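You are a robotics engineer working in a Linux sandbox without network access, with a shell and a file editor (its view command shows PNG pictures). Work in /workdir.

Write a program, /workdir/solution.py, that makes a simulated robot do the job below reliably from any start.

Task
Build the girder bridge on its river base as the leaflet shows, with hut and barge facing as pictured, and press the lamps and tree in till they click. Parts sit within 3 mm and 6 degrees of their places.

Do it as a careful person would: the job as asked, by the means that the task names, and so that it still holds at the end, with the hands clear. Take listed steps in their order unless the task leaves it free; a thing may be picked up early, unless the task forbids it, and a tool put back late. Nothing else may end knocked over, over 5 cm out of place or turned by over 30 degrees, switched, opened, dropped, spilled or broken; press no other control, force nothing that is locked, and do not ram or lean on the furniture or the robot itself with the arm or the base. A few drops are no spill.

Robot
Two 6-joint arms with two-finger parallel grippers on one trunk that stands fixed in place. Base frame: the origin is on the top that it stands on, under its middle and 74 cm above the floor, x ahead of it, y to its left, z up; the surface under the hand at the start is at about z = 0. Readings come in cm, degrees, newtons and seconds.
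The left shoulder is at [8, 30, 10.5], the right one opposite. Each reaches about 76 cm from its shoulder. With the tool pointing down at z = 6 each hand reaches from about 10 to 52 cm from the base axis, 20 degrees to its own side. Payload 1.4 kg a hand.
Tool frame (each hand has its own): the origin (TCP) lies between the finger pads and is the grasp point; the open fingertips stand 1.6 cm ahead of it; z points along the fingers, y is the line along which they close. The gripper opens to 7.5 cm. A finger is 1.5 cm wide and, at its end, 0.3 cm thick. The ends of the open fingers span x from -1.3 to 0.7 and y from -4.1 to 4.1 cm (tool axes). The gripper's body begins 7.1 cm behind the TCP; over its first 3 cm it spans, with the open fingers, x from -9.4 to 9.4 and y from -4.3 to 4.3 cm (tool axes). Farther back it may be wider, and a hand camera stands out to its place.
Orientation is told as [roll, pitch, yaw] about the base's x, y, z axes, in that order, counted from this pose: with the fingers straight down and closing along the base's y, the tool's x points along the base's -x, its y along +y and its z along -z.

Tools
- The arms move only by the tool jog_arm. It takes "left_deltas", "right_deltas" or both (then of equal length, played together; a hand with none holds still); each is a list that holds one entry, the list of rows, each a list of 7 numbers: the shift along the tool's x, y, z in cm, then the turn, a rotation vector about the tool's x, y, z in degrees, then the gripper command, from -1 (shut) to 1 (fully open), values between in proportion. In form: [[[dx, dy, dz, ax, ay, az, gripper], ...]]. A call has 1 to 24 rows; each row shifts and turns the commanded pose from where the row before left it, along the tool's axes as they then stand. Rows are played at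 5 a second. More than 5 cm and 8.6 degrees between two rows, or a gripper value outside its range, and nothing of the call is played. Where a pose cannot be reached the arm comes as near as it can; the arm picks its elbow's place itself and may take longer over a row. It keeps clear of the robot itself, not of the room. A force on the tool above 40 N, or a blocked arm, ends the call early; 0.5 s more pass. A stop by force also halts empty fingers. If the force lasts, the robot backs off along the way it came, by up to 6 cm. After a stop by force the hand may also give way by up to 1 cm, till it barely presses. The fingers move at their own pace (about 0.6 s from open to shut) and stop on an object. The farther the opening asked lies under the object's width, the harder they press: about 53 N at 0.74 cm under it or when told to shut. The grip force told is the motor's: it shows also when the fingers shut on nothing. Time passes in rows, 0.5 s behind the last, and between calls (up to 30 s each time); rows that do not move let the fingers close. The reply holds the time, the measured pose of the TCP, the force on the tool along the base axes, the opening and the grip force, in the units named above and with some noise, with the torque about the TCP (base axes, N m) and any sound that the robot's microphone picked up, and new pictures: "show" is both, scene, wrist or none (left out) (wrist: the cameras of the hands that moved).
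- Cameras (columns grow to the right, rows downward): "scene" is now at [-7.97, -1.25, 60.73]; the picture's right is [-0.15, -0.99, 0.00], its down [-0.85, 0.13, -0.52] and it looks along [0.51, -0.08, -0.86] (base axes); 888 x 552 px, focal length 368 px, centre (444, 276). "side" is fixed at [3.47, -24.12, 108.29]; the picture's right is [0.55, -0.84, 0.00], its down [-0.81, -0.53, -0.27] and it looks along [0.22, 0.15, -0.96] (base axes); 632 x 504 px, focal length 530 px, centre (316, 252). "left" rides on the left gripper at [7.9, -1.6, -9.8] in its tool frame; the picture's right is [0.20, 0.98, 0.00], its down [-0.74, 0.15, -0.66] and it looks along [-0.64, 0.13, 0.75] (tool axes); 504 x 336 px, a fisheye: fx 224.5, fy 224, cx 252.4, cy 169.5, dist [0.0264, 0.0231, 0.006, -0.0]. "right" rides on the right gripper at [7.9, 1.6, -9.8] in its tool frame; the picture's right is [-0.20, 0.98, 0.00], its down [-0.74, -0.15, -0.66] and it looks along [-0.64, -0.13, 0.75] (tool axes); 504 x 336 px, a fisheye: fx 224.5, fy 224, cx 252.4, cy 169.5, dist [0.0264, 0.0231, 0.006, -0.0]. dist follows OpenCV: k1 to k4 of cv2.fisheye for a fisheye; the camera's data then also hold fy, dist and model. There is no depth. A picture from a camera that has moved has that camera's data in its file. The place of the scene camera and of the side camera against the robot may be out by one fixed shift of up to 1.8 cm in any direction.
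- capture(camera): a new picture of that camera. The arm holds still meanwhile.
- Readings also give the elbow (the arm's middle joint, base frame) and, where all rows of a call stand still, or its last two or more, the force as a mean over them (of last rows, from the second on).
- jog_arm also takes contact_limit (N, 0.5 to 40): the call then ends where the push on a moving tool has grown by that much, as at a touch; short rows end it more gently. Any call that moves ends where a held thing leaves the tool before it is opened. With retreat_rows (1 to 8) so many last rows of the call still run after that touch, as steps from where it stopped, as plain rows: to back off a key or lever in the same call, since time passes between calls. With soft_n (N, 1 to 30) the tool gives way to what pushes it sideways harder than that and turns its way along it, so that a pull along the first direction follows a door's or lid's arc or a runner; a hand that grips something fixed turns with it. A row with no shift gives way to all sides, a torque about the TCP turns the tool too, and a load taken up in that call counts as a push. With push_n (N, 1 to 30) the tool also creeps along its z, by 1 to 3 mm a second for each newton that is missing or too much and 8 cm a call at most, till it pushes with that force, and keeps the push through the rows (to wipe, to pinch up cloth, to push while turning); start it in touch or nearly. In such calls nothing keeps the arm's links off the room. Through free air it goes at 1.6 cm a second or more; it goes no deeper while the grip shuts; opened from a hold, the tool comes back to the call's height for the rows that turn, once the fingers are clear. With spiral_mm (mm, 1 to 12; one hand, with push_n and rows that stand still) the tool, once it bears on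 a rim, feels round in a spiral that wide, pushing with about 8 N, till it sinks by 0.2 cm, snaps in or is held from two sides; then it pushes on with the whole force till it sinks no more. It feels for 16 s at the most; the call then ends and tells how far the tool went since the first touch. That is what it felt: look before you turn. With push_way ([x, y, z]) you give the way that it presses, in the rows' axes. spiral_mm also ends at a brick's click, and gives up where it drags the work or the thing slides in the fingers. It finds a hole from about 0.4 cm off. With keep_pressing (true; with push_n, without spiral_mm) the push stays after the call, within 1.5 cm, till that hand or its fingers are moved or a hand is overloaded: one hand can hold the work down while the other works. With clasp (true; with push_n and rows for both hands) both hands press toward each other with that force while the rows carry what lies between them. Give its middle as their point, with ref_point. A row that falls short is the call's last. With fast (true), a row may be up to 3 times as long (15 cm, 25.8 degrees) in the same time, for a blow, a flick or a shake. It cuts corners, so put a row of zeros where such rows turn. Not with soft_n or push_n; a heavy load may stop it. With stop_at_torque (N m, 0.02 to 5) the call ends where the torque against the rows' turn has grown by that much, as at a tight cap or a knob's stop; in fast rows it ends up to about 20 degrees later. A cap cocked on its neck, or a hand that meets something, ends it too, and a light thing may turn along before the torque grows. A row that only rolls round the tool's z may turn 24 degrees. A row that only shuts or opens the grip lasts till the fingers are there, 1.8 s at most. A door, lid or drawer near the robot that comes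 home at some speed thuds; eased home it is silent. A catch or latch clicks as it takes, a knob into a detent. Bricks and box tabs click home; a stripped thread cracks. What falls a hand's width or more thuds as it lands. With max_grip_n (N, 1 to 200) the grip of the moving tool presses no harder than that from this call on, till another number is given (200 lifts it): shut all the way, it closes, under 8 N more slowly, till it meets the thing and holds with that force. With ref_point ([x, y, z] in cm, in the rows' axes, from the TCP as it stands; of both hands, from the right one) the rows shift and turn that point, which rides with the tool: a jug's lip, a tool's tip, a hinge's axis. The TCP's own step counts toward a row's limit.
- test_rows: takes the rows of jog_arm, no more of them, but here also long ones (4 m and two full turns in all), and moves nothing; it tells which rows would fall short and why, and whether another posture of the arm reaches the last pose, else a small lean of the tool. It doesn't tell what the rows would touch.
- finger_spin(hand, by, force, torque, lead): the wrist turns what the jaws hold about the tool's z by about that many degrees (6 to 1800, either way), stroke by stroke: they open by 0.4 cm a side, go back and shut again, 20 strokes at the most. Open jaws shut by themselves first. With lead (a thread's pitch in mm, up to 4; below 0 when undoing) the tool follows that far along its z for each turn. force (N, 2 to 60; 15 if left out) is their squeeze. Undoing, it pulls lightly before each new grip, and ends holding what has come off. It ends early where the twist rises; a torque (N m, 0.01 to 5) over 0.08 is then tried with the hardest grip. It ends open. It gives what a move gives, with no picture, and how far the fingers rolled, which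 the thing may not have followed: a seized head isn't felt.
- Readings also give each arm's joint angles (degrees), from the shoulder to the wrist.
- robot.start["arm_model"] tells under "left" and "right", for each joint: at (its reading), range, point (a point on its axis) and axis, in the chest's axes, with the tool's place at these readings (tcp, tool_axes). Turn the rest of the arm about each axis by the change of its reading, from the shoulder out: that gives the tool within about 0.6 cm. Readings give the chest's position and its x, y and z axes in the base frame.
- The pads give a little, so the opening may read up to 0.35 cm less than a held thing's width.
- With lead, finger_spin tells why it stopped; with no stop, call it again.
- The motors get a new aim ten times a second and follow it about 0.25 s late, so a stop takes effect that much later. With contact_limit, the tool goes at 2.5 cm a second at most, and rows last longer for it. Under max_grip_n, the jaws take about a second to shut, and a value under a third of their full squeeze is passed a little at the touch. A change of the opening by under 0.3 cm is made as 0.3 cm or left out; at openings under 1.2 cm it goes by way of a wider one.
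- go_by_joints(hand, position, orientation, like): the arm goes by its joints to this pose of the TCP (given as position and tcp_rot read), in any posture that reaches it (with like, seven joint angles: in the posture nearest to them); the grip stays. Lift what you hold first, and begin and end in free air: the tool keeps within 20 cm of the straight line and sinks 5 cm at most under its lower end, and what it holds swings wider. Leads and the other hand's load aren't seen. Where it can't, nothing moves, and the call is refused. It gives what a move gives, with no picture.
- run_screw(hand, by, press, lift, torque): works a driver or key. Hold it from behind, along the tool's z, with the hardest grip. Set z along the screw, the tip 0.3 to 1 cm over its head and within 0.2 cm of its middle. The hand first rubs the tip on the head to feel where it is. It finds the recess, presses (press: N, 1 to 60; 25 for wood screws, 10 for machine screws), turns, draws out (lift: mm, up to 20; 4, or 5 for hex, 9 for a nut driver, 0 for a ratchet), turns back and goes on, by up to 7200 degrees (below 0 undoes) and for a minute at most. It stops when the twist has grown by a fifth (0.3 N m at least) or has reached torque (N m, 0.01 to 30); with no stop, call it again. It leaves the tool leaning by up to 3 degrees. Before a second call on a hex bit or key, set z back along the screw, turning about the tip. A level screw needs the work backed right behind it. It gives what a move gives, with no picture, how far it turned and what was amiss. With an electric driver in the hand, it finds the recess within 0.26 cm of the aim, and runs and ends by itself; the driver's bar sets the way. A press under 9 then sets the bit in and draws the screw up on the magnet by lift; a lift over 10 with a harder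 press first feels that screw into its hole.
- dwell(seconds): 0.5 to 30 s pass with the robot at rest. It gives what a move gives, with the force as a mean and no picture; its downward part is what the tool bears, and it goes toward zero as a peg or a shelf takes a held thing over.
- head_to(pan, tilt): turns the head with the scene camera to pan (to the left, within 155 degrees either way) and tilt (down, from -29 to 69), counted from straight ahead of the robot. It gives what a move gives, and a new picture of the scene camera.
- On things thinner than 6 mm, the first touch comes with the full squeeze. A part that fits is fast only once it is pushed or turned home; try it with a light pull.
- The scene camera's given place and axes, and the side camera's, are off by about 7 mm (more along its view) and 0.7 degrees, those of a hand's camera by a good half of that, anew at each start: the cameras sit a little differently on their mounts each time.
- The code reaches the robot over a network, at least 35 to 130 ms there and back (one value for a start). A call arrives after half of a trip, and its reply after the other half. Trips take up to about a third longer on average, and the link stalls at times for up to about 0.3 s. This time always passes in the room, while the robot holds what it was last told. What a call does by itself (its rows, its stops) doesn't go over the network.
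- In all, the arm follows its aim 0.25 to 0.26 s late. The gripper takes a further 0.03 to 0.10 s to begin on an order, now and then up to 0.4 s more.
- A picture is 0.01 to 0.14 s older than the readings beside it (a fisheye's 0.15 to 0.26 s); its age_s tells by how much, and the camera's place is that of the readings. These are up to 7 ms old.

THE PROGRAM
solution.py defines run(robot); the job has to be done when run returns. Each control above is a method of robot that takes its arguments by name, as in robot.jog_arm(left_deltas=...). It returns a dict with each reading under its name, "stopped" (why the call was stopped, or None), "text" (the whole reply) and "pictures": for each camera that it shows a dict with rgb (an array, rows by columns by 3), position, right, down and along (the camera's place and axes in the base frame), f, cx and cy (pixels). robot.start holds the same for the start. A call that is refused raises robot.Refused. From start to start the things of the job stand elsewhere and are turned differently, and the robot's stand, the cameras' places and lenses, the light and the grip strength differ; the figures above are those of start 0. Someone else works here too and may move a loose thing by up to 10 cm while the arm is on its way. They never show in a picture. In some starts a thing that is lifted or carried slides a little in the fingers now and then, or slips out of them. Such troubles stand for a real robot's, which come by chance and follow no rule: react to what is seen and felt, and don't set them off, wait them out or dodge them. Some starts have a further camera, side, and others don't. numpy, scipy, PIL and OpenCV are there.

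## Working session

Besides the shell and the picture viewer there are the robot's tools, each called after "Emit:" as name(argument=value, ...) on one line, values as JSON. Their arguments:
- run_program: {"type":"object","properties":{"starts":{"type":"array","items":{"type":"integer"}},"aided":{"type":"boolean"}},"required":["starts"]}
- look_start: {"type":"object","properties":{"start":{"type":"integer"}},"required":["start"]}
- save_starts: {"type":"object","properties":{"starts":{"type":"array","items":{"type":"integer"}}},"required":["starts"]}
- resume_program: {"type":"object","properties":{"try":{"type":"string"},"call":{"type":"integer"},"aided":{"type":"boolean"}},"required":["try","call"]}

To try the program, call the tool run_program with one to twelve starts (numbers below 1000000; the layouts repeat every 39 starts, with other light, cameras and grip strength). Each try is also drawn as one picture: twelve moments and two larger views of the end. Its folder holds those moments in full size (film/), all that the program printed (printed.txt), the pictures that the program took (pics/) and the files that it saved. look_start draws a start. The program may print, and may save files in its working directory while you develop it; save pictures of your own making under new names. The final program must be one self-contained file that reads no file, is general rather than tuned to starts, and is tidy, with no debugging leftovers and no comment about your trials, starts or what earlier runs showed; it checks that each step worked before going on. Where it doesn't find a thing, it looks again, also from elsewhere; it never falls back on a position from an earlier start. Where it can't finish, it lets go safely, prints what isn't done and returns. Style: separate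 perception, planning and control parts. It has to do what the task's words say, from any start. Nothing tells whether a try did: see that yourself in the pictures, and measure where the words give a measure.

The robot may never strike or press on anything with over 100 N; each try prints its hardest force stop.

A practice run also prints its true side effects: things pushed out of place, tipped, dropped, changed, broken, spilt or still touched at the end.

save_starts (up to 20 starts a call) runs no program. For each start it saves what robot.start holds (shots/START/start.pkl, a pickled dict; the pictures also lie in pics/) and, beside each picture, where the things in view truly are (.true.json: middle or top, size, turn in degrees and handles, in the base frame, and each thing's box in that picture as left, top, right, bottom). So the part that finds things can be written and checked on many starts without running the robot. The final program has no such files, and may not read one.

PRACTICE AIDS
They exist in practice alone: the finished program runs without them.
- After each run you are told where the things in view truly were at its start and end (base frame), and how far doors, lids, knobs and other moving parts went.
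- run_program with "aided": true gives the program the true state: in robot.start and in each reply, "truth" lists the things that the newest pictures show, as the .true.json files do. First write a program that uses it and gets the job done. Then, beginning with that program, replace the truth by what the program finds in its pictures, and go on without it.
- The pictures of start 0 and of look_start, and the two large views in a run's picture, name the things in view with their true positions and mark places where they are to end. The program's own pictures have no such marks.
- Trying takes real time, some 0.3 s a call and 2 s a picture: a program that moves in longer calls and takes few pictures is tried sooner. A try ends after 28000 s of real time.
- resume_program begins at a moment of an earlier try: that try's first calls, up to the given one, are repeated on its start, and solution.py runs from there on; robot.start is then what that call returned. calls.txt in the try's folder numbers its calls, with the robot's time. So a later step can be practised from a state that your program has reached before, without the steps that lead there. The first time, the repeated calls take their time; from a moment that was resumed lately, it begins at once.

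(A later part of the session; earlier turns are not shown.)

View /workdir/v/a.png

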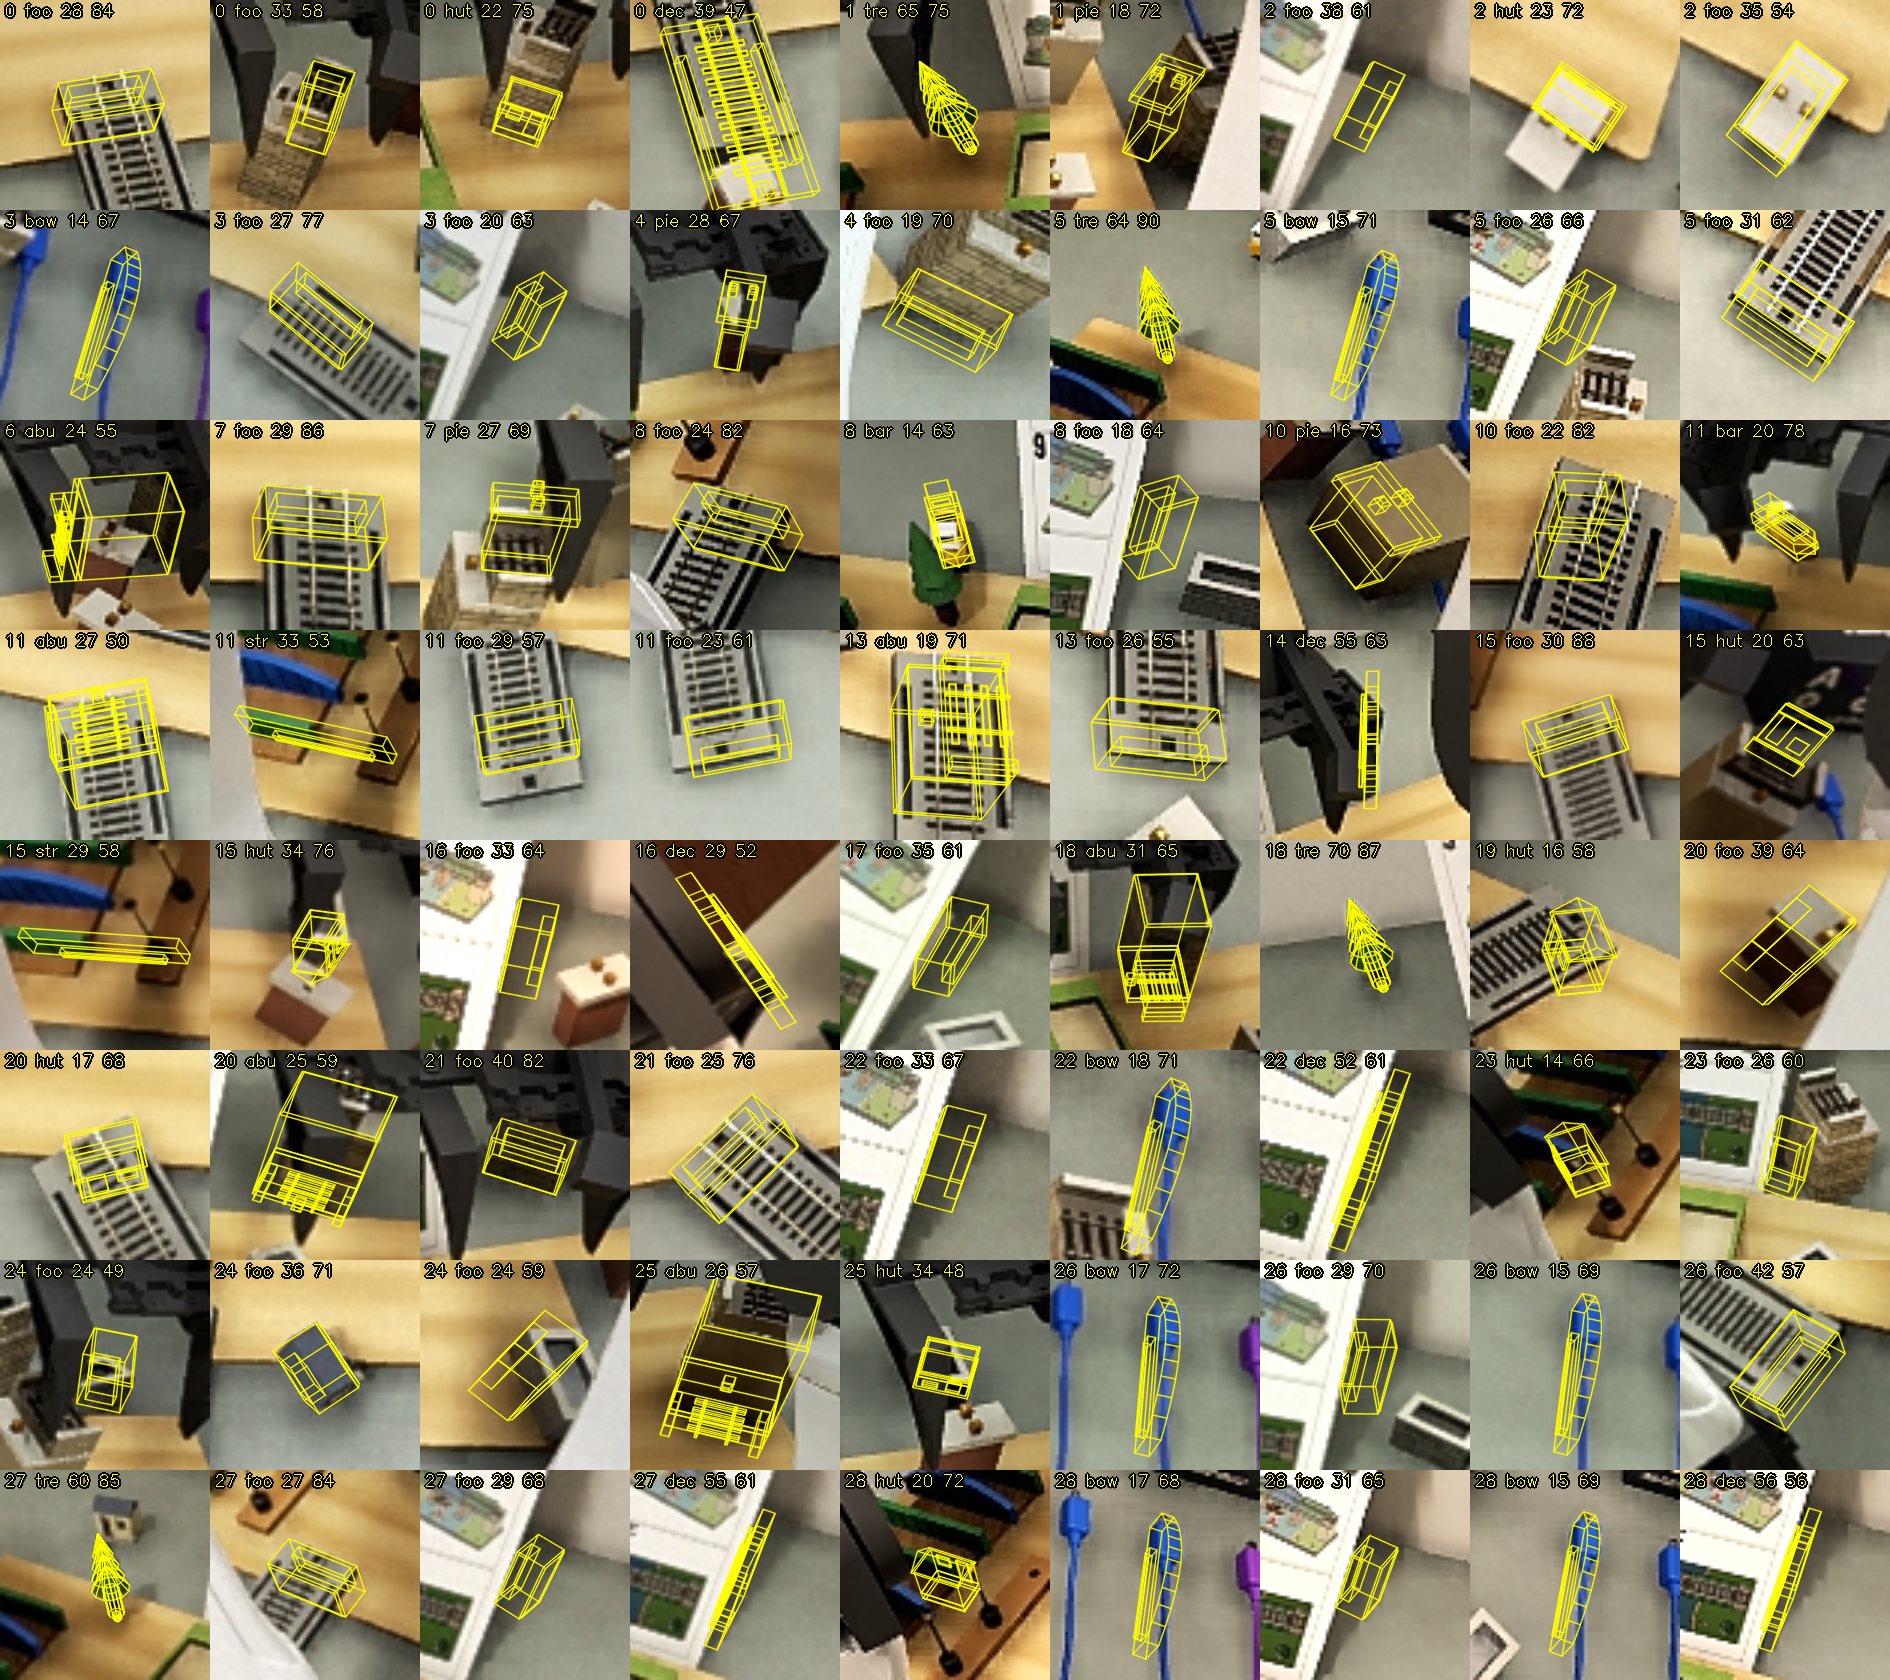

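```bash
cd /workdir && wc -l src/*.py && cat src/a_geom.py src/b_kit.py
```

```text
  253 src/a_geom.py
  262 src/b_kit.py
  151 src/c_arm.py
   51 src/c_world.py
  212 src/d_view.py
  100 src/e_track.py
  188 src/f_find.py
  460 src/g_plan.py
  100 src/h_rig.py
 1777 total
"""Builds the girder bridge kit with two arms.

The file has five parts: geometry, the description of kit and robot, perception, planning and control.
Lengths are in cm and angles in radians. Poses are 4x4 matrices in the kit's frame, except for "told" poses,
which are the robot's own readings in its base frame.
"""
import functools
import itertools
import math
import os

os.environ.setdefault("OPENBLAS_NUM_THREADS", "1")

import cv2
import numpy as np
from scipy.sparse import csr_array
from scipy.sparse.csgraph import dijkstra
from scipy.spatial import ConvexHull

cv2.setNumThreads(1)
RANDOM = np.random.default_rng(0)
DEG = math.pi / 180
UP = np.array([0.0, 0.0, 1.0])
HANDS = ("left", "right")


# ======================================================================================================
# Geometry
# ======================================================================================================

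def frame(rotation=None, origin=(0, 0, 0)):
    pose = np.eye(4)
    if rotation is not None:
        pose[:3, :3] = rotation
    pose[:3, 3] = origin
    return pose


def shift(x=0.0, y=0.0, z=0.0):
    return frame(None, (x, y, z))


def turn(axis, angle):
    """Rotation about coordinate axis 0, 1 or 2 as a pose; an array of angles gives an array of poses."""
    angle = np.asarray(angle, float)
    pose = np.zeros(angle.shape + (4, 4))
    i, j = (axis + 1) % 3, (axis + 2) % 3
    pose[..., axis, axis] = pose[..., 3, 3] = 1
    pose[..., i, i] = pose[..., j, j] = np.cos(angle)
    pose[..., j, i] = np.sin(angle)
    pose[..., i, j] = -pose[..., j, i]
    return pose


def inverse(pose):
    result = np.zeros_like(pose)
    result[..., :3, :3] = np.swapaxes(pose[..., :3, :3], -1, -2)
    result[..., :3, 3:] = -result[..., :3, :3] @ pose[..., :3, 3:]
    result[..., 3, 3] = 1
    return result


def apply(pose, points):
    points = np.asarray(points, float)
    if pose.ndim == 2:
        return points @ pose[:3, :3].T + pose[:3, 3]
    return points @ np.swapaxes(pose[..., :3, :3], -1, -2) + pose[..., None, :3, 3]


def twist(vector):
    """The pose for a shift and a rotation vector, given as six numbers."""
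    return frame(cv2.Rodrigues(np.array(vector[3:], float))[0], vector[:3])


def untwist(pose):
    return np.concatenate([pose[:3, 3], cv2.Rodrigues(np.ascontiguousarray(pose[:3, :3]))[0].ravel()])


def small_twist(poses):
    """Like untwist, for one or many poses with a small turn."""
    skew = (poses - np.swapaxes(poses, -1, -2)) / 2
    return np.concatenate([poses[..., :3, 3], skew[..., (2, 0, 1), (1, 2, 0)]], axis=-1)


def adjoint(pose):
    """The matrix that takes a small twist from the pose's own axes into those in which the pose is given."""
    rotation = pose[:3, :3]
    return np.block([[rotation, np.cross(pose[:3, 3], rotation.T).T], [np.zeros((3, 3)), rotation]])


def doubt_of(shift_cm, turn_deg):
    """A covariance from standard deviations, each one number or three."""
    return np.diag(np.concatenate([np.broadcast_to(shift_cm, 3), np.broadcast_to(turn_deg, 3) * DEG]) ** 2)


def unit(vectors):
    vectors = np.asarray(vectors, float)
    return vectors / (np.linalg.norm(vectors, axis=-1, keepdims=True) + 1e-12)


def distance(first, second):
    return np.linalg.norm(np.subtract(first, second), axis=-1)


def lattice(*axes):
    return np.array(list(itertools.product(*axes)), float)


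def upright(direction):
    """The least turn that brings a direction to point straight up."""
    axis = np.cross(direction, (0, 0, 1))
    sine = np.linalg.norm(axis)
    return twist([0, 0, 0, *((axis / sine if sine > 1e-6 else np.eye(3)[0]) * math.atan2(sine, direction[2]))])


def angle_between(first, second):
    """The angle of the turn from one pose to another."""
    trace = np.sum(first[..., :3, :3] * second[..., :3, :3], axis=(-1, -2))
    return np.arccos(np.clip((trace - 1) / 2, -1, 1))


class Solid:
    """A convex piece of a thing, possibly with convex pockets cut into it and another paint on its level faces."""

    def __init__(self, points, paint, level_paint=None, pockets=()):
        self.points, self.pockets = np.asarray(points, float), list(pockets)
        hull = ConvexHull(self.points)
        equations, self.volume = hull.equations, hull.volume
        same = np.abs(equations[:, None] - equations).max(axis=2) < 1e-6
        self.planes = equations[~np.tril(same, -1).any(axis=1)]
        level = np.abs(self.planes[:, 2]) > 0.999
        self.paints = np.where(level, PAINT[level_paint or paint], PAINT[paint])
        on_plane = (np.abs(self.points @ self.planes[:, :3].T + self.planes[:, 3]) < 1e-6).astype(int)
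        self.edges = np.argwhere(np.triu(on_plane @ on_plane.T >= 2, 1))
        shared = on_plane[self.edges[:, 0]] * on_plane[self.edges[:, 1]]
        self.edge_normals = self.planes[np.argsort(-shared, axis=1)[:, :2], :3]


def block(x, y, z, paint, level_paint=None, pockets=()):
    """A box; each extent is a pair of limits or a width about zero."""
    limits = [(-e / 2, e / 2) if np.isscalar(e) else e for e in (x, y, z)]
    return Solid(lattice(*limits), paint, level_paint, pockets)


def plinth(length, width, height, paint, level_paint=None, pockets=()):
    """A box that stands on the origin, its lower edges chamfered."""
    sole = lattice(about(0, length - 0.3), about(0, width - 0.3), [0])
    body = lattice(about(0, length), about(0, width), (0.15, height))
    return Solid(np.vstack([sole, body]), paint, level_paint, pockets)


def about(middle, width):
    return middle - width / 2, middle + width / 2


def lathe(profile, paint, at=(0, 0), pockets=(), sides=12):
    """A round piece from (radius, height) pairs."""
    angles = np.arange(sides) * 2 * math.pi / sides
    swell = math.pi / sides / math.sin(math.pi / sides)
    return Solid([(at[0] + swell * r * math.cos(a), at[1] + swell * r * math.sin(a), z)
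                  for r, z in profile for a in angles], paint, None, pockets)


class Shape:
    """A rigid set of solids. For collisions it is a box for each solid, or for each storey if heights are given."""

    def __init__(self, solids, storeys=None):
        self.solids = solids
        groups = {}
        for number, solid in enumerate(solids):
            key = number if storeys is None else np.searchsorted(storeys, solid.points[:, 2].min() + 0.01)
            groups.setdefault(key, []).extend(solid.points)
        self.boxes = np.array([(np.min(points, axis=0), np.max(points, axis=0)) for points in groups.values()])
        self.pieces = solids + [pocket for solid in solids for pocket in solid.pockets]
        self.points = np.vstack([solid.points for solid in solids])
        self.low, self.high = self.points.min(axis=0), self.points.max(axis=0)
        self.centre = (self.low + self.high) / 2
        self.radius = np.linalg.norm(self.points - self.centre, axis=1).max()
        self.edges = np.vstack([piece.points[piece.edges] for piece in self.pieces])
        self.edge_normals = np.vstack([piece.edge_normals * (piece in solids) for piece in self.pieces])

    def bodies(self, pose):
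        return [(self, pose)]


class Group:
    """Several (shape, pose) pairs that are fitted to a picture as one body."""

    def __init__(self, members):
        self.members = members
        self.edges = np.vstack([apply(pose, shape.edges) for shape, pose in members])
        self.edge_normals = np.vstack([shape.edge_normals @ pose[:3, :3].T for shape, pose in members])

    def bodies(self, pose):
        return [(shape, pose @ place) for shape, place in self.members]


def skin(shape, spacing):
    """Points all over the faces of a shape's boxes."""
    points = []
    for low, high in shape.boxes:
        grid = lattice(*(np.linspace(a, b, int((b - a) / spacing) + 2) for a, b in zip(low, high)))
        points.append(grid[((grid == low) | (grid == high)).any(axis=1)])
    return np.vstack(points)


def pierce(solid, eye, rays):
    """Inverse distances at which rays (3 x n) cross the solid's planes, split into entering and leaving ones."""
    offset = solid.planes[:, :3] @ eye + solid.planes[:, 3] + 1e-9
    nearness = (solid.planes[:, :3] / -offset[:, None]).astype(np.float32) @ rays
    front = offset > 0
    return front, nearness[front], nearness[~front]


def cast(bodies, eye, rays):
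    """Follows unit rays into (shape, pose) pairs: inverse distance, body, paint and normal of what is hit."""
    count = len(rays)
    nearness, normal = np.zeros(count, np.float32), np.zeros((count, 3), np.float32)
    owner, paint = np.full(count, -1), np.zeros(count, int)
    rays = np.asarray(rays, np.float32)
    for number, (shape, pose) in enumerate(bodies):
        towards = apply(pose, shape.centre) - eye
        beyond = towards @ towards - shape.radius ** 2
        chosen = np.flatnonzero(rays @ towards.astype(np.float32) > (math.sqrt(beyond) if beyond > 0 else -1e9))
        if not len(chosen):
            continue
        local_eye = (eye - pose[:3, 3]) @ pose[:3, :3]
        local_rays = pose[:3, :3].T.astype(np.float32) @ rays[chosen].T
        for solid in shape.solids:
            front, entering, leaving = pierce(solid, local_eye, local_rays)
            if not len(entering):
                continue
            enter, leave = entering.min(axis=0), leaving.max(axis=0)
            hits = np.flatnonzero((enter > leave) & (enter > nearness[chosen]))
            if not len(hits):
                continue
            faces = entering[:, hits].argmin(axis=0)
            enter, paints = enter[hits], solid.paints[front][faces]
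            normals = (solid.planes[front, :3] @ pose[:3, :3].T)[faces]
            for pocket in solid.pockets:
                front, entering, leaving = pierce(pocket, local_eye, local_rays[:, hits])
                wall = leaving.max(axis=0)
                inside = np.flatnonzero((entering.min(axis=0, initial=1e9) >= enter) & (wall < enter))
                faces = leaving[:, inside].argmax(axis=0)
                enter[inside], paints[inside] = wall[inside], pocket.paints[~front][faces]
                normals[inside] = -(pocket.planes[~front, :3] @ pose[:3, :3].T)[faces]
            seen = (enter > leave[hits]) & (enter > nearness[chosen[hits]])
            where = chosen[hits[seen]]
            nearness[where], owner[where] = enter[seen], number
            paint[where], normal[where] = paints[seen], normals[seen]
    return nearness, owner, paint, normal


# ======================================================================================================
# The kit, the bench and the robot
# ======================================================================================================

# Each paint's colour on faces that look up and on faces that look sideways. "motley" is any colour at all.
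PAINTS = dict(
    motley=((190, 183, 170), (170, 163, 150)), table=((168, 160, 142), (60, 60, 55)),
    board=((220, 180, 110), (74, 50, 20)), beech=((170, 112, 58), (58, 27, 5)),
    grass=((140, 155, 64), (40, 55, 20)), water=((70, 125, 145), (30, 50, 60)),
    plywood=((212, 182, 132), (70, 60, 40)), black=((32, 27, 22), (11, 8, 4)),
    ring=((150, 110, 30), (100, 70, 15)), brass=((215, 165, 65), (115, 70, 12)),
    concrete=((214, 198, 176), (118, 104, 82)), granite=((112, 103, 88), (66, 57, 44)),
    stone=((190, 164, 120), (95, 75, 45)), ballast=((120, 104, 84), (60, 55, 45)),
    sleeper=((52, 38, 28), (16, 10, 6)), rail=((200, 190, 165), (70, 55, 35)),
    brick=((178, 114, 84), (70, 36, 22)), steel=((155, 143, 126), (20, 16, 8)),
    green=((58, 108, 54), (8, 30, 8)), blue=((48, 90, 162), (5, 16, 44)),
    slate=((78, 79, 83), (22, 20, 16)), planks=((222, 200, 155), (128, 104, 66)),
    yellow=((225, 175, 35), (140, 85, 8)), white=((235, 225, 210), (140, 130, 115)),
    fir=((75, 125, 60), (14, 36, 12)), bark=((90, 50, 30), (35, 15, 8)),
    glass=((200, 180, 110), (140, 114, 60)), finger=((56, 52, 48), (28, 24, 19)))
PAINT = {name: number for number, name in enumerate(PAINTS)}
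COLOURS = np.array(list(PAINTS.values()), np.float32)

# The kit's frame has its origin on the table under the middle of the river base; the bridge runs along its y.
BOARD_TOP, RACK_TOP, BASE_TOP, SOCKET, PIN = 0.92, 1.73, 2.65, 0.8, 0.7
BRIDGE_X, FRONT_X, ABUTMENT_Y, PIER_Y, SPAN, SLOT_Y, HUT_Y = 2.8, -4.5, 17.3, 5.5, 11.0, 2.35, 16.5
CABLES_Y = -48
LAMP_HOLES, TREE_HOLE = ((-4.8, 11.2), (-4.8, -11.2)), (-4.5, -16.8)
RACK_SLOTS = [shift(-16.3 + 3.8 * n, 35.2, RACK_TOP - SOCKET) @ turn(2, 90 * DEG) for n in range(6)]
HOLDER_HOLES = [shift(-16.3 + 5.5 * n, 25.5, RACK_TOP - PIN) for n in range(3)]


def river_base():
    def socket(x, y, length, width):
        return block(about(x, length + 0.09), about(y, width + 0.09), (BASE_TOP - 0.73, BASE_TOP + 0.003),
                     "black", "plywood")

    height = (BOARD_TOP, BASE_TOP)
    solids = [block(15, (9, 20), height, "black", "grass",
                    [socket(BRIDGE_X, ABUTMENT_Y, 5.6, 4.4), socket(FRONT_X, HUT_Y, 2.4, 3.4)]),
              block(15, (-20, -9), height, "black", "grass", [socket(BRIDGE_X, -ABUTMENT_Y, 5.6, 4.4)]),
              block(15, 18, height, "black", "water",
                    [socket(BRIDGE_X, y, 5.6, 3) for y in (PIER_Y, -PIER_Y)] + [socket(FRONT_X, 0, 2.2, 5.2)])]
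    for place in (*LAMP_HOLES, TREE_HOLE):
        solids += [lathe([(0.7, BASE_TOP - 0.1), (0.7, BASE_TOP + 0.01)], "ring", place),
                   lathe([(0.35, BASE_TOP - 0.1), (0.35, BASE_TOP + 0.02)], "black", place)]
    shape = Shape(solids, [])
    shore = (np.abs(shape.edges[:, 0, 1]) == 9) & (shape.edges[:, 0, 1] == shape.edges[:, 1, 1])
    shape.edges, shape.edge_normals = shape.edges[~shore], shape.edge_normals[~shore]
    return shape


BASE = river_base()
TABLE = Shape([block((-47.9, 31.8), (-150, 55.7), (-20, 0), "table")])
BOARD = Shape([block((-21, 10), 84, (-5, BOARD_TOP), "board")])
RACKS = Shape([block((-17.72, 4.08), (31, 39.4), (BOARD_TOP, RACK_TOP), "beech"),
               block((-17.72, -3.8), (24.1, 26.9), (BOARD_TOP, RACK_TOP), "beech")])
LEAFLET = Shape([block((0, 0.8), 42, (0, 30.3), "motley"), block((0.8, 4), 40, (0, 18), "motley")])
ROOM = Shape([block((32, 60), 400, (-80, 150), "motley"), block((5, 32), 400, (58, 70), "motley"),
              block((16, 31), (-150, -48), (0, 8), "motley"), block((16, 31), (-150, -54), (8, 17), "motley"),
              block((7.1, 16), (-150, -53), (0, 7.4), "motley"), block((12, 25), 42, (-5, 0.5), "motley")])
BENCH = [(BASE, np.eye(4)), (RACKS, np.eye(4)), (BOARD, np.eye(4)), (TABLE, np.eye(4)), (ROOM, np.eye(4)),
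         (LEAFLET, shift(x=10.3) @ turn(1, 22 * DEG))]


def ground_height(x, y):
    """The height of table, board, racks or river base at places in the kit's frame."""
    height = np.zeros(np.shape(x))
    for low, high in (*BOARD.boxes, *RACKS.boxes, *BASE.boxes):
        height = np.where((x > low[0]) & (x < high[0]) & (y > low[1]) & (y < high[1]), high[2], height)
    return height


def peg(x, z):
    shank = lattice(about(x, 0.6), about(0, 0.6), (z, z + 0.65))
    return Solid(np.vstack([shank, lattice(about(x, 0.32), about(0, 0.32), [z + 0.8])]), "brass")


def track(ends, sleepers, z):
    return ([block(ends, about(y, 0.12), (z + 0.17, z + 0.42), "rail") for y in (-0.875, 0.875)]
            + [block(about(x, 0.3), 2.9, (z, z + 0.17), "sleeper") for x in sleepers])


def girder(heights, paint):
    outline = [(-5.2, SOCKET), (5.2, SOCKET), *zip(np.linspace(-5.2, 5.2, len(heights)), heights)]
    return Shape([plinth(7, 0.4, SOCKET, paint), Solid([(x, y, z) for x, z in outline for y in (-0.35, 0.35)], paint)])


class Kind:
    """A sort of part, in a frame with the origin under the middle of its foot.

    turns is the number of turns about z that leave it the same. Each grip is the axis along which the fingers
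    close, the width between them, a cost, and the points where the middle of the fingertips may be.
    """

    def __init__(self, name, shape, turns, grips, depth=SOCKET, lift=2.0):
        self.lift = lift
        self.name, self.shape, self.grips, self.depth, self.round = name, shape, grips, depth, turns > 2
        self.symmetries = turn(2, np.arange(turns) * 2 * math.pi / turns)
        middles = [(solid.points.min(axis=0) + solid.points.max(axis=0)) / 2 for solid in shape.solids]
        self.mass_centre = np.average(middles, axis=0, weights=[solid.volume for solid in shape.solids])
        self.rests, self.steady_rests = [], []
        self._find_rests()

    def _find_rests(self):
        """Lists the poses in which it can lie on level ground, with its mass centre over the origin."""
        planes = ConvexHull(self.shape.points).equations
        heights = -(planes[:, :3] @ self.mass_centre + planes[:, 3])
        for down, height in sorted(zip(planes[:, :3], heights), key=lambda pair: pair[1]):
            cosines = planes[:, :3] @ down
            others = np.abs(cosines) < 0.9999
            margin = np.min((heights - height * cosines)[others] / np.sqrt(1 - cosines[others] ** 2)) / height
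            twins = self.symmetries[:, :3, :3] @ down
            if margin > 0.1 - 0.1 * (down[2] < -0.999) and all((twins @ r[2, :3]).min() > -0.98 for r in self.rests):
                self.rests.append(self.levelled(shift(z=height) @ upright(-down) @ shift(*-self.mass_centre)))
                self.steady_rests += self.rests[-1:] * int(margin > 0.22)

    def levelled(self, pose):
        """The same pose, but a round part that lies is spun about its axis until its y is level."""
        lying = self.round and pose[2, 2] < 0.9
        return pose @ turn(2, math.atan2(pose[2, 1], pose[2, 0])) if lying else pose

    def settled(self, pose):
        """The pose in which it comes to rest if it is lowered on to the ground, tipping over any step."""
        middle = apply(pose, self.mass_centre)
        points = apply(pose, self.shape.edges[:, :1] + np.diff(self.shape.edges, axis=1) * np.linspace(0, 1, 25)[:, None])
        points = points.reshape(-1, 3) - middle
        points = points[points[:, 2] < points[:, 2].min() + 0.8]
        tips = np.array([twist([0, 0, 0, size * math.cos(way), size * math.sin(way), 0])
                         for size in (0.4 * DEG, 2 * DEG) for way in np.arange(24) * 15 * DEG] + [np.eye(4)])
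        tipped = shift(*middle)
        on_level_ground = np.ptp(ground_height(*apply(tipped, points).T[:2])) == 0
        for _ in range(30):
            trials = shift(*middle) @ tips[-1 if on_level_ground else 0:] @ frame(tipped[:3, :3])
            x, y, z = apply(trials, points).T
            rises = (ground_height(x, y) - z).max(axis=0)
            tipped = trials[rises.argmin()]
            if rises.min() > rises[-1] - 1e-4:
                break
        return shift(z=rises.min()) @ tipped @ shift(*-middle) @ pose

    def nearest_twin(self, pose, other):
        """Of the poses that look the same as the first, the one that is turned most like the other."""
        if self.round:
            relative = inverse(pose) @ other
            return pose @ turn(2, math.atan2(relative[1, 0] - relative[0, 1], relative[0, 0] + relative[1, 1]))
        twins = pose @ self.symmetries
        return twins[angle_between(twins, other).argmin()]


FOOTING = Kind("footing", Shape([
    plinth(3, 5.6, 2.6, "granite", "concrete", [block(1.9, 4.3, (1.8, 2.603), "black", "granite")])]), 2,
    [(0, 3.0, 0, [(0, 0, 2.1), (0, 0, 1.4), (0, 1.9, 2.1)]), (1, 5.6, 0.1, [(0, 0, 2.1), (0, 0, 1.3)])])
ABUTMENT = Kind("abutment", Shape([
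    plinth(4.4, 5.6, 6.44, "stone"), block(4.4, 5.6, (6.44, 6.8), "concrete"), peg(1.5, 6.8),
    block((-2.2, 0.7), 5.6, (6.8, 7.83), "stone", "ballast"), *track((-2.2, 0.7), np.linspace(-1.84, 0.34, 4), 7.83),
    *(block((-2.2, 0.7), about(y, 0.5), (7.83, 8.7), "stone", "concrete") for y in (-2.55, 2.55))], [6.8]), 1,
    [(0, 4.4, 0, [(0, 0, 5.4), (0, 0, 3.8), (0, 0, 2.2)]), (1, 5.6, 0, [(0, 0, 5.8), (0, 0, 4.0), (0, 0, 2.2)])])
PIER = Kind("pier", Shape([
    plinth(1.8, 4.2, 4.45, "brick"), block(2.8, 5, (4.45, 5), "concrete"), peg(0.7, 5), peg(-0.7, 5)], [4.45, 5]), 2,
    [(0, 2.8, 0.1, [(0, 0, 4.2), (0, 1.2, 4.6)]), (1, 5.0, 0, [(0, 0, 4.2), (0.4, 0, 4.6)]),
     (0, 1.8, 0, [(0, 1.2, 2.4), (0, 0, 1)]), (1, 4.2, 0, [(0.3, 0, 2.3), (0, 0, 1)])])
DECK = Kind("deck", Shape([
    block(10.9, 5.8, (0, 1), "steel", None,
          [block(about(x, 0.76), 0.7, (-0.003, 1.003), "steel") for x in (-4.8, 4.8)]
          + [block(7.1, about(y, 0.5), (-0.003, 1.003), "steel") for y in (-SLOT_Y, SLOT_Y)]),
    *track(10.9, np.linspace(-3.75, 3.75, 12), 1)], [1]), 2,
    [(1, 5.8, 0, [(x, 0, z) for x in (0, 3.5) for z in (0.95, 1.15, 0.3)]), (2, 1.42, 1, [(4.5, 0, 0.71)])],
    lift=3.0)
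STRAIGHT = Kind("straight girder", girder([3, 3], "green"), 2,
                [(1, 0.7, 0, [(x, 0, 2.2) for x in (0, 2, 4.2)]), (2, 3.0, 1, [(2.5, 0.6, 1.5), (-2.5, 0.6, 1.5)])])
BOWED = Kind("bowed girder", girder(4.2 - 1.8 * np.linspace(-1, 1, 11) ** 2, "blue"), 2,
             [(1, 0.7, 0, [(0, 0, 2.9), (0, 0, 2.2), (2, 0, 2.2), (4.2, 0, 2)]), (2, 4.2, 1, [(0, 0.6, 2.1)])])
HUT = Kind("hut", Shape([
    plinth(3.4, 2.4, 0.8, "concrete"), block(3.4, 2.4, (0.8, 3.2), "planks"),
    Solid(np.vstack([lattice(about(0, 3.7), about(0, 2.7), [3.2]), lattice(about(0, 3.7), [0], [4.2])]), "slate"),
    block((-1.2, -0.3), (-1.22, -1.1), (0.8, 2.9), "sleeper"), block((0.3, 1.3), (-1.22, -1.1), (1.87, 2.8), "slate")],
    [3.2]), 1,
    [(0, 3.7, 0, [(0, 0, 3.1), (0, 0.4, 3.3), (0, -0.4, 3.3)]), (1, 2.7, 1, [(0, 0, 2.7)]),
     (0, 3.4, 0, [(0, 0, 1), (0, 0.5, 2.1), (0, -0.5, 2.1)]), (1, 2.44, 0, [(0, 0, 1), (0.9, 0, 2.1), (-0.9, 0, 2.1)])])
BARGE = Kind("barge", Shape([
    plinth(5.2, 2.2, 0.8, "black"), block((-2.6, -1), 1.6, (1.76, 3), "white"),
    Solid(np.vstack([lattice((-2.9, 2.4), about(0, 2.2), (0.8, 1.75)), lattice([3.6], [0], (0.8, 1.75))]), "yellow"),
    block((-0.6, 2.1), 1.5, (1.7, 1.95), "black"), block((-1.1, -0.98), 1.2, (2.3, 2.7), "black")], [1.76]), 1,
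    [(1, 2.2, 0, [(0, 0, 1.85), (0, 0, 2.05), (0, 0, 1.2), (-2, 0, 1.85)]),
     (0, 1.62, 0.5, [(-1.79, 0, 2.9), (-1.79, 0, 3.1)]), (2, 3.0, 1, [(-1.8, 0.3, 1.5), (-1.8, -0.3, 1.5)])])
LAMP = Kind("lamp", Shape([
    lathe([(0.2, 0), (0.33, 0.15), (0.33, PIN)], "black"), lathe([(0.68, PIN), (0.68, 1.95)], "black"),
    lathe([(0.12, 1.95), (0.12, 6.15)], "black"), lathe([(0.18, 6.15), (0.4, 6.93)], "glass"),
    lathe([(0.46, 6.93), (0.03, 7.4)], "black")], [PIN, 1.95, 6.15]), 24,
    [(1, 1.38, 0, [(0, 0, 1.75), (0, 0, 1.95), (0.35, 0, 1.7)]), (1, 0.26, 2, [(0, 0, 4.8)])], PIN)
TREE = Kind("tree", Shape([
    lathe([(0.2, 0), (0.33, 0.15), (0.33, PIN)], "bark"), lathe([(0.68, PIN), (0.68, 3.2)], "bark"),
    *(lathe([(1.59 - 0.263 * n, 3.2 + 1.07 * n), (0.02, min(5.4 + 1.07 * n, 8.35))], "fir") for n in range(4))]), 24,
    [(1, 3.22, 0.5, [(0, 0, 3.0)]), (1, 1.38, 0, [(0, 0, 1.4), (0, 0, 2.0)])], PIN)
GIRDERS = (STRAIGHT, BOWED)
KINDS = (FOOTING, ABUTMENT, PIER, DECK, STRAIGHT, BOWED, BARGE, HUT, LAMP, TREE)


class Seat:
    """A place in the finished model: the leaflet's step, what goes there, where, and the seats that carry it."""

    def __init__(self, step, kind, name, place, yaw_deg, hosts=()):
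        self.step, self.kind, self.hosts = step, kind, hosts
        self.name, self.pose = f"{name} {kind.name}".strip(), shift(*place) @ turn(2, yaw_deg * DEG)


def leaflet_seats():
    """The hut's door faces the front, and the barge's bow points to the right."""
    floor, sides = BASE_TOP - SOCKET, (("left", 1), ("right", -1))
    footings = [Seat(2, FOOTING, name, (BRIDGE_X, side * PIER_Y, floor), 90) for name, side in sides]
    abutments = [Seat(3, ABUTMENT, name, (BRIDGE_X, side * ABUTMENT_Y, floor), -90 * side) for name, side in sides]
    piers = [Seat(4, PIER, name, (BRIDGE_X, side * PIER_Y, floor + 1.8), 90, [footing])
             for (name, side), footing in zip(sides, footings)]
    bearers = [abutments[0], *piers, abutments[1]]
    seats = footings + abutments + piers
    for number, name in enumerate(("left", "middle", "right")):
        y = (1 - number) * SPAN
        deck = Seat(5, DECK, name, (BRIDGE_X, y, floor + 6.8), 90, bearers[number:number + 2])
        step, kind = (7, BOWED) if name == "middle" else (6, STRAIGHT)
        seats += [deck] + [Seat(step, kind, f"{edge} {name}", (BRIDGE_X + x, y, floor + 7), 90, [deck])
                           for edge, x in (("rear", SLOT_Y), ("front", -SLOT_Y))]
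    seats += [Seat(8, BARGE, "", (FRONT_X, 0, floor), -90), Seat(8, HUT, "", (FRONT_X, HUT_Y, floor), -90)]
    seats += [Seat(9, LAMP, name, (*hole, BASE_TOP - PIN), 0) for (name, _), hole in zip(sides, LAMP_HOLES)]
    return sorted(seats + [Seat(9, TREE, "", (*TREE_HOLE, BASE_TOP - PIN), 0)], key=lambda seat: seat.step)


SEATS = leaflet_seats()

# Sections through a finger from its tip back: z, x of its rear edge, and its inner and outer face beyond the gap.
FINGER_SECTIONS = np.array([(1.55, -0.45, 0.01, 0.27), (0.5, -1.46, 0.01, 0.48), (-1, -2.83, 0.08, 0.73),
                            (-2.1, -3.82, 0.15, 1.17), (-3.2, -4.92, 0.22, 1.64), (-4.3, -7.6, 0.6, 2.3),
                            (-4.7, -9.4, 0.7, 2.45), (-7, -9.4, 0.7, 2.45)])
FINGER_FRONT, FINGERTIP, WIDEST = 0.61, np.array([-0.1, 0, 0.75]), 7.5


def finger(side):
    rings = [[(x, side * y, z) for x in (FINGER_FRONT, rear) for y in faces] for z, rear, *faces in FINGER_SECTIONS]
    shape = Shape([Solid(front + back, "finger") for front, back in itertools.pairwise(rings)])
    heights = shape.edges[:, :, 2]
    outline = (heights.min(axis=1) > -3.3) & ((np.ptp(heights, axis=1) > 0.1) | (heights[:, 0] > 1))
    shape.edges, shape.edge_normals = shape.edges[outline], shape.edge_normals[outline]
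    return shape


def casing(*boxes):
    return Shape([block(*box, "motley") for box in boxes])


FINGERS = (finger(1), finger(-1))
LINKS = (casing(((-3.8, 5.5), 9, (-4.5, 3.5))),
         casing((6, 6.4, (3, 23)), (6.8, 9.6, (20, 29.8))),
         casing(((-8.8, 2), 9.6, (-3, 8)), ((-8.8, -3), 6.6, (8, 27.6))),
         casing(((-3, 3), 8, (-3, 3)), ((-9.6, -2), 6.4, (0, 10.6))),
         casing((6, 6, (-3.5, 8.2))),
         casing(((-9.5, 0.7), 8.6, (-8.7, -6.9)), ((-9.5, -6), 3, (-11, -8.7)), ((-2, 8), 4, (-12.4, -11))))
CAMERA = casing((2.4, 2.4, (-2.4, -0.05)))
ARM_SHAPES = (*LINKS, CAMERA, *FINGERS)
STAND = [(casing((10.6, 10.6, (-5, 2)), (7.6, 8, (2, 11)),
                 *(((2.3, 9.7), about(y, 20), (-5, 0.5)) for y in (-30, 30)),
                 *(((2.2, 9.8), about(y, 7.6), (0, 6)) for y in (-30, 30))), np.eye(4)),
         (casing((4.5, 4.5, (0, 46))), shift(z=10) @ turn(1, -19 * DEG))]
```

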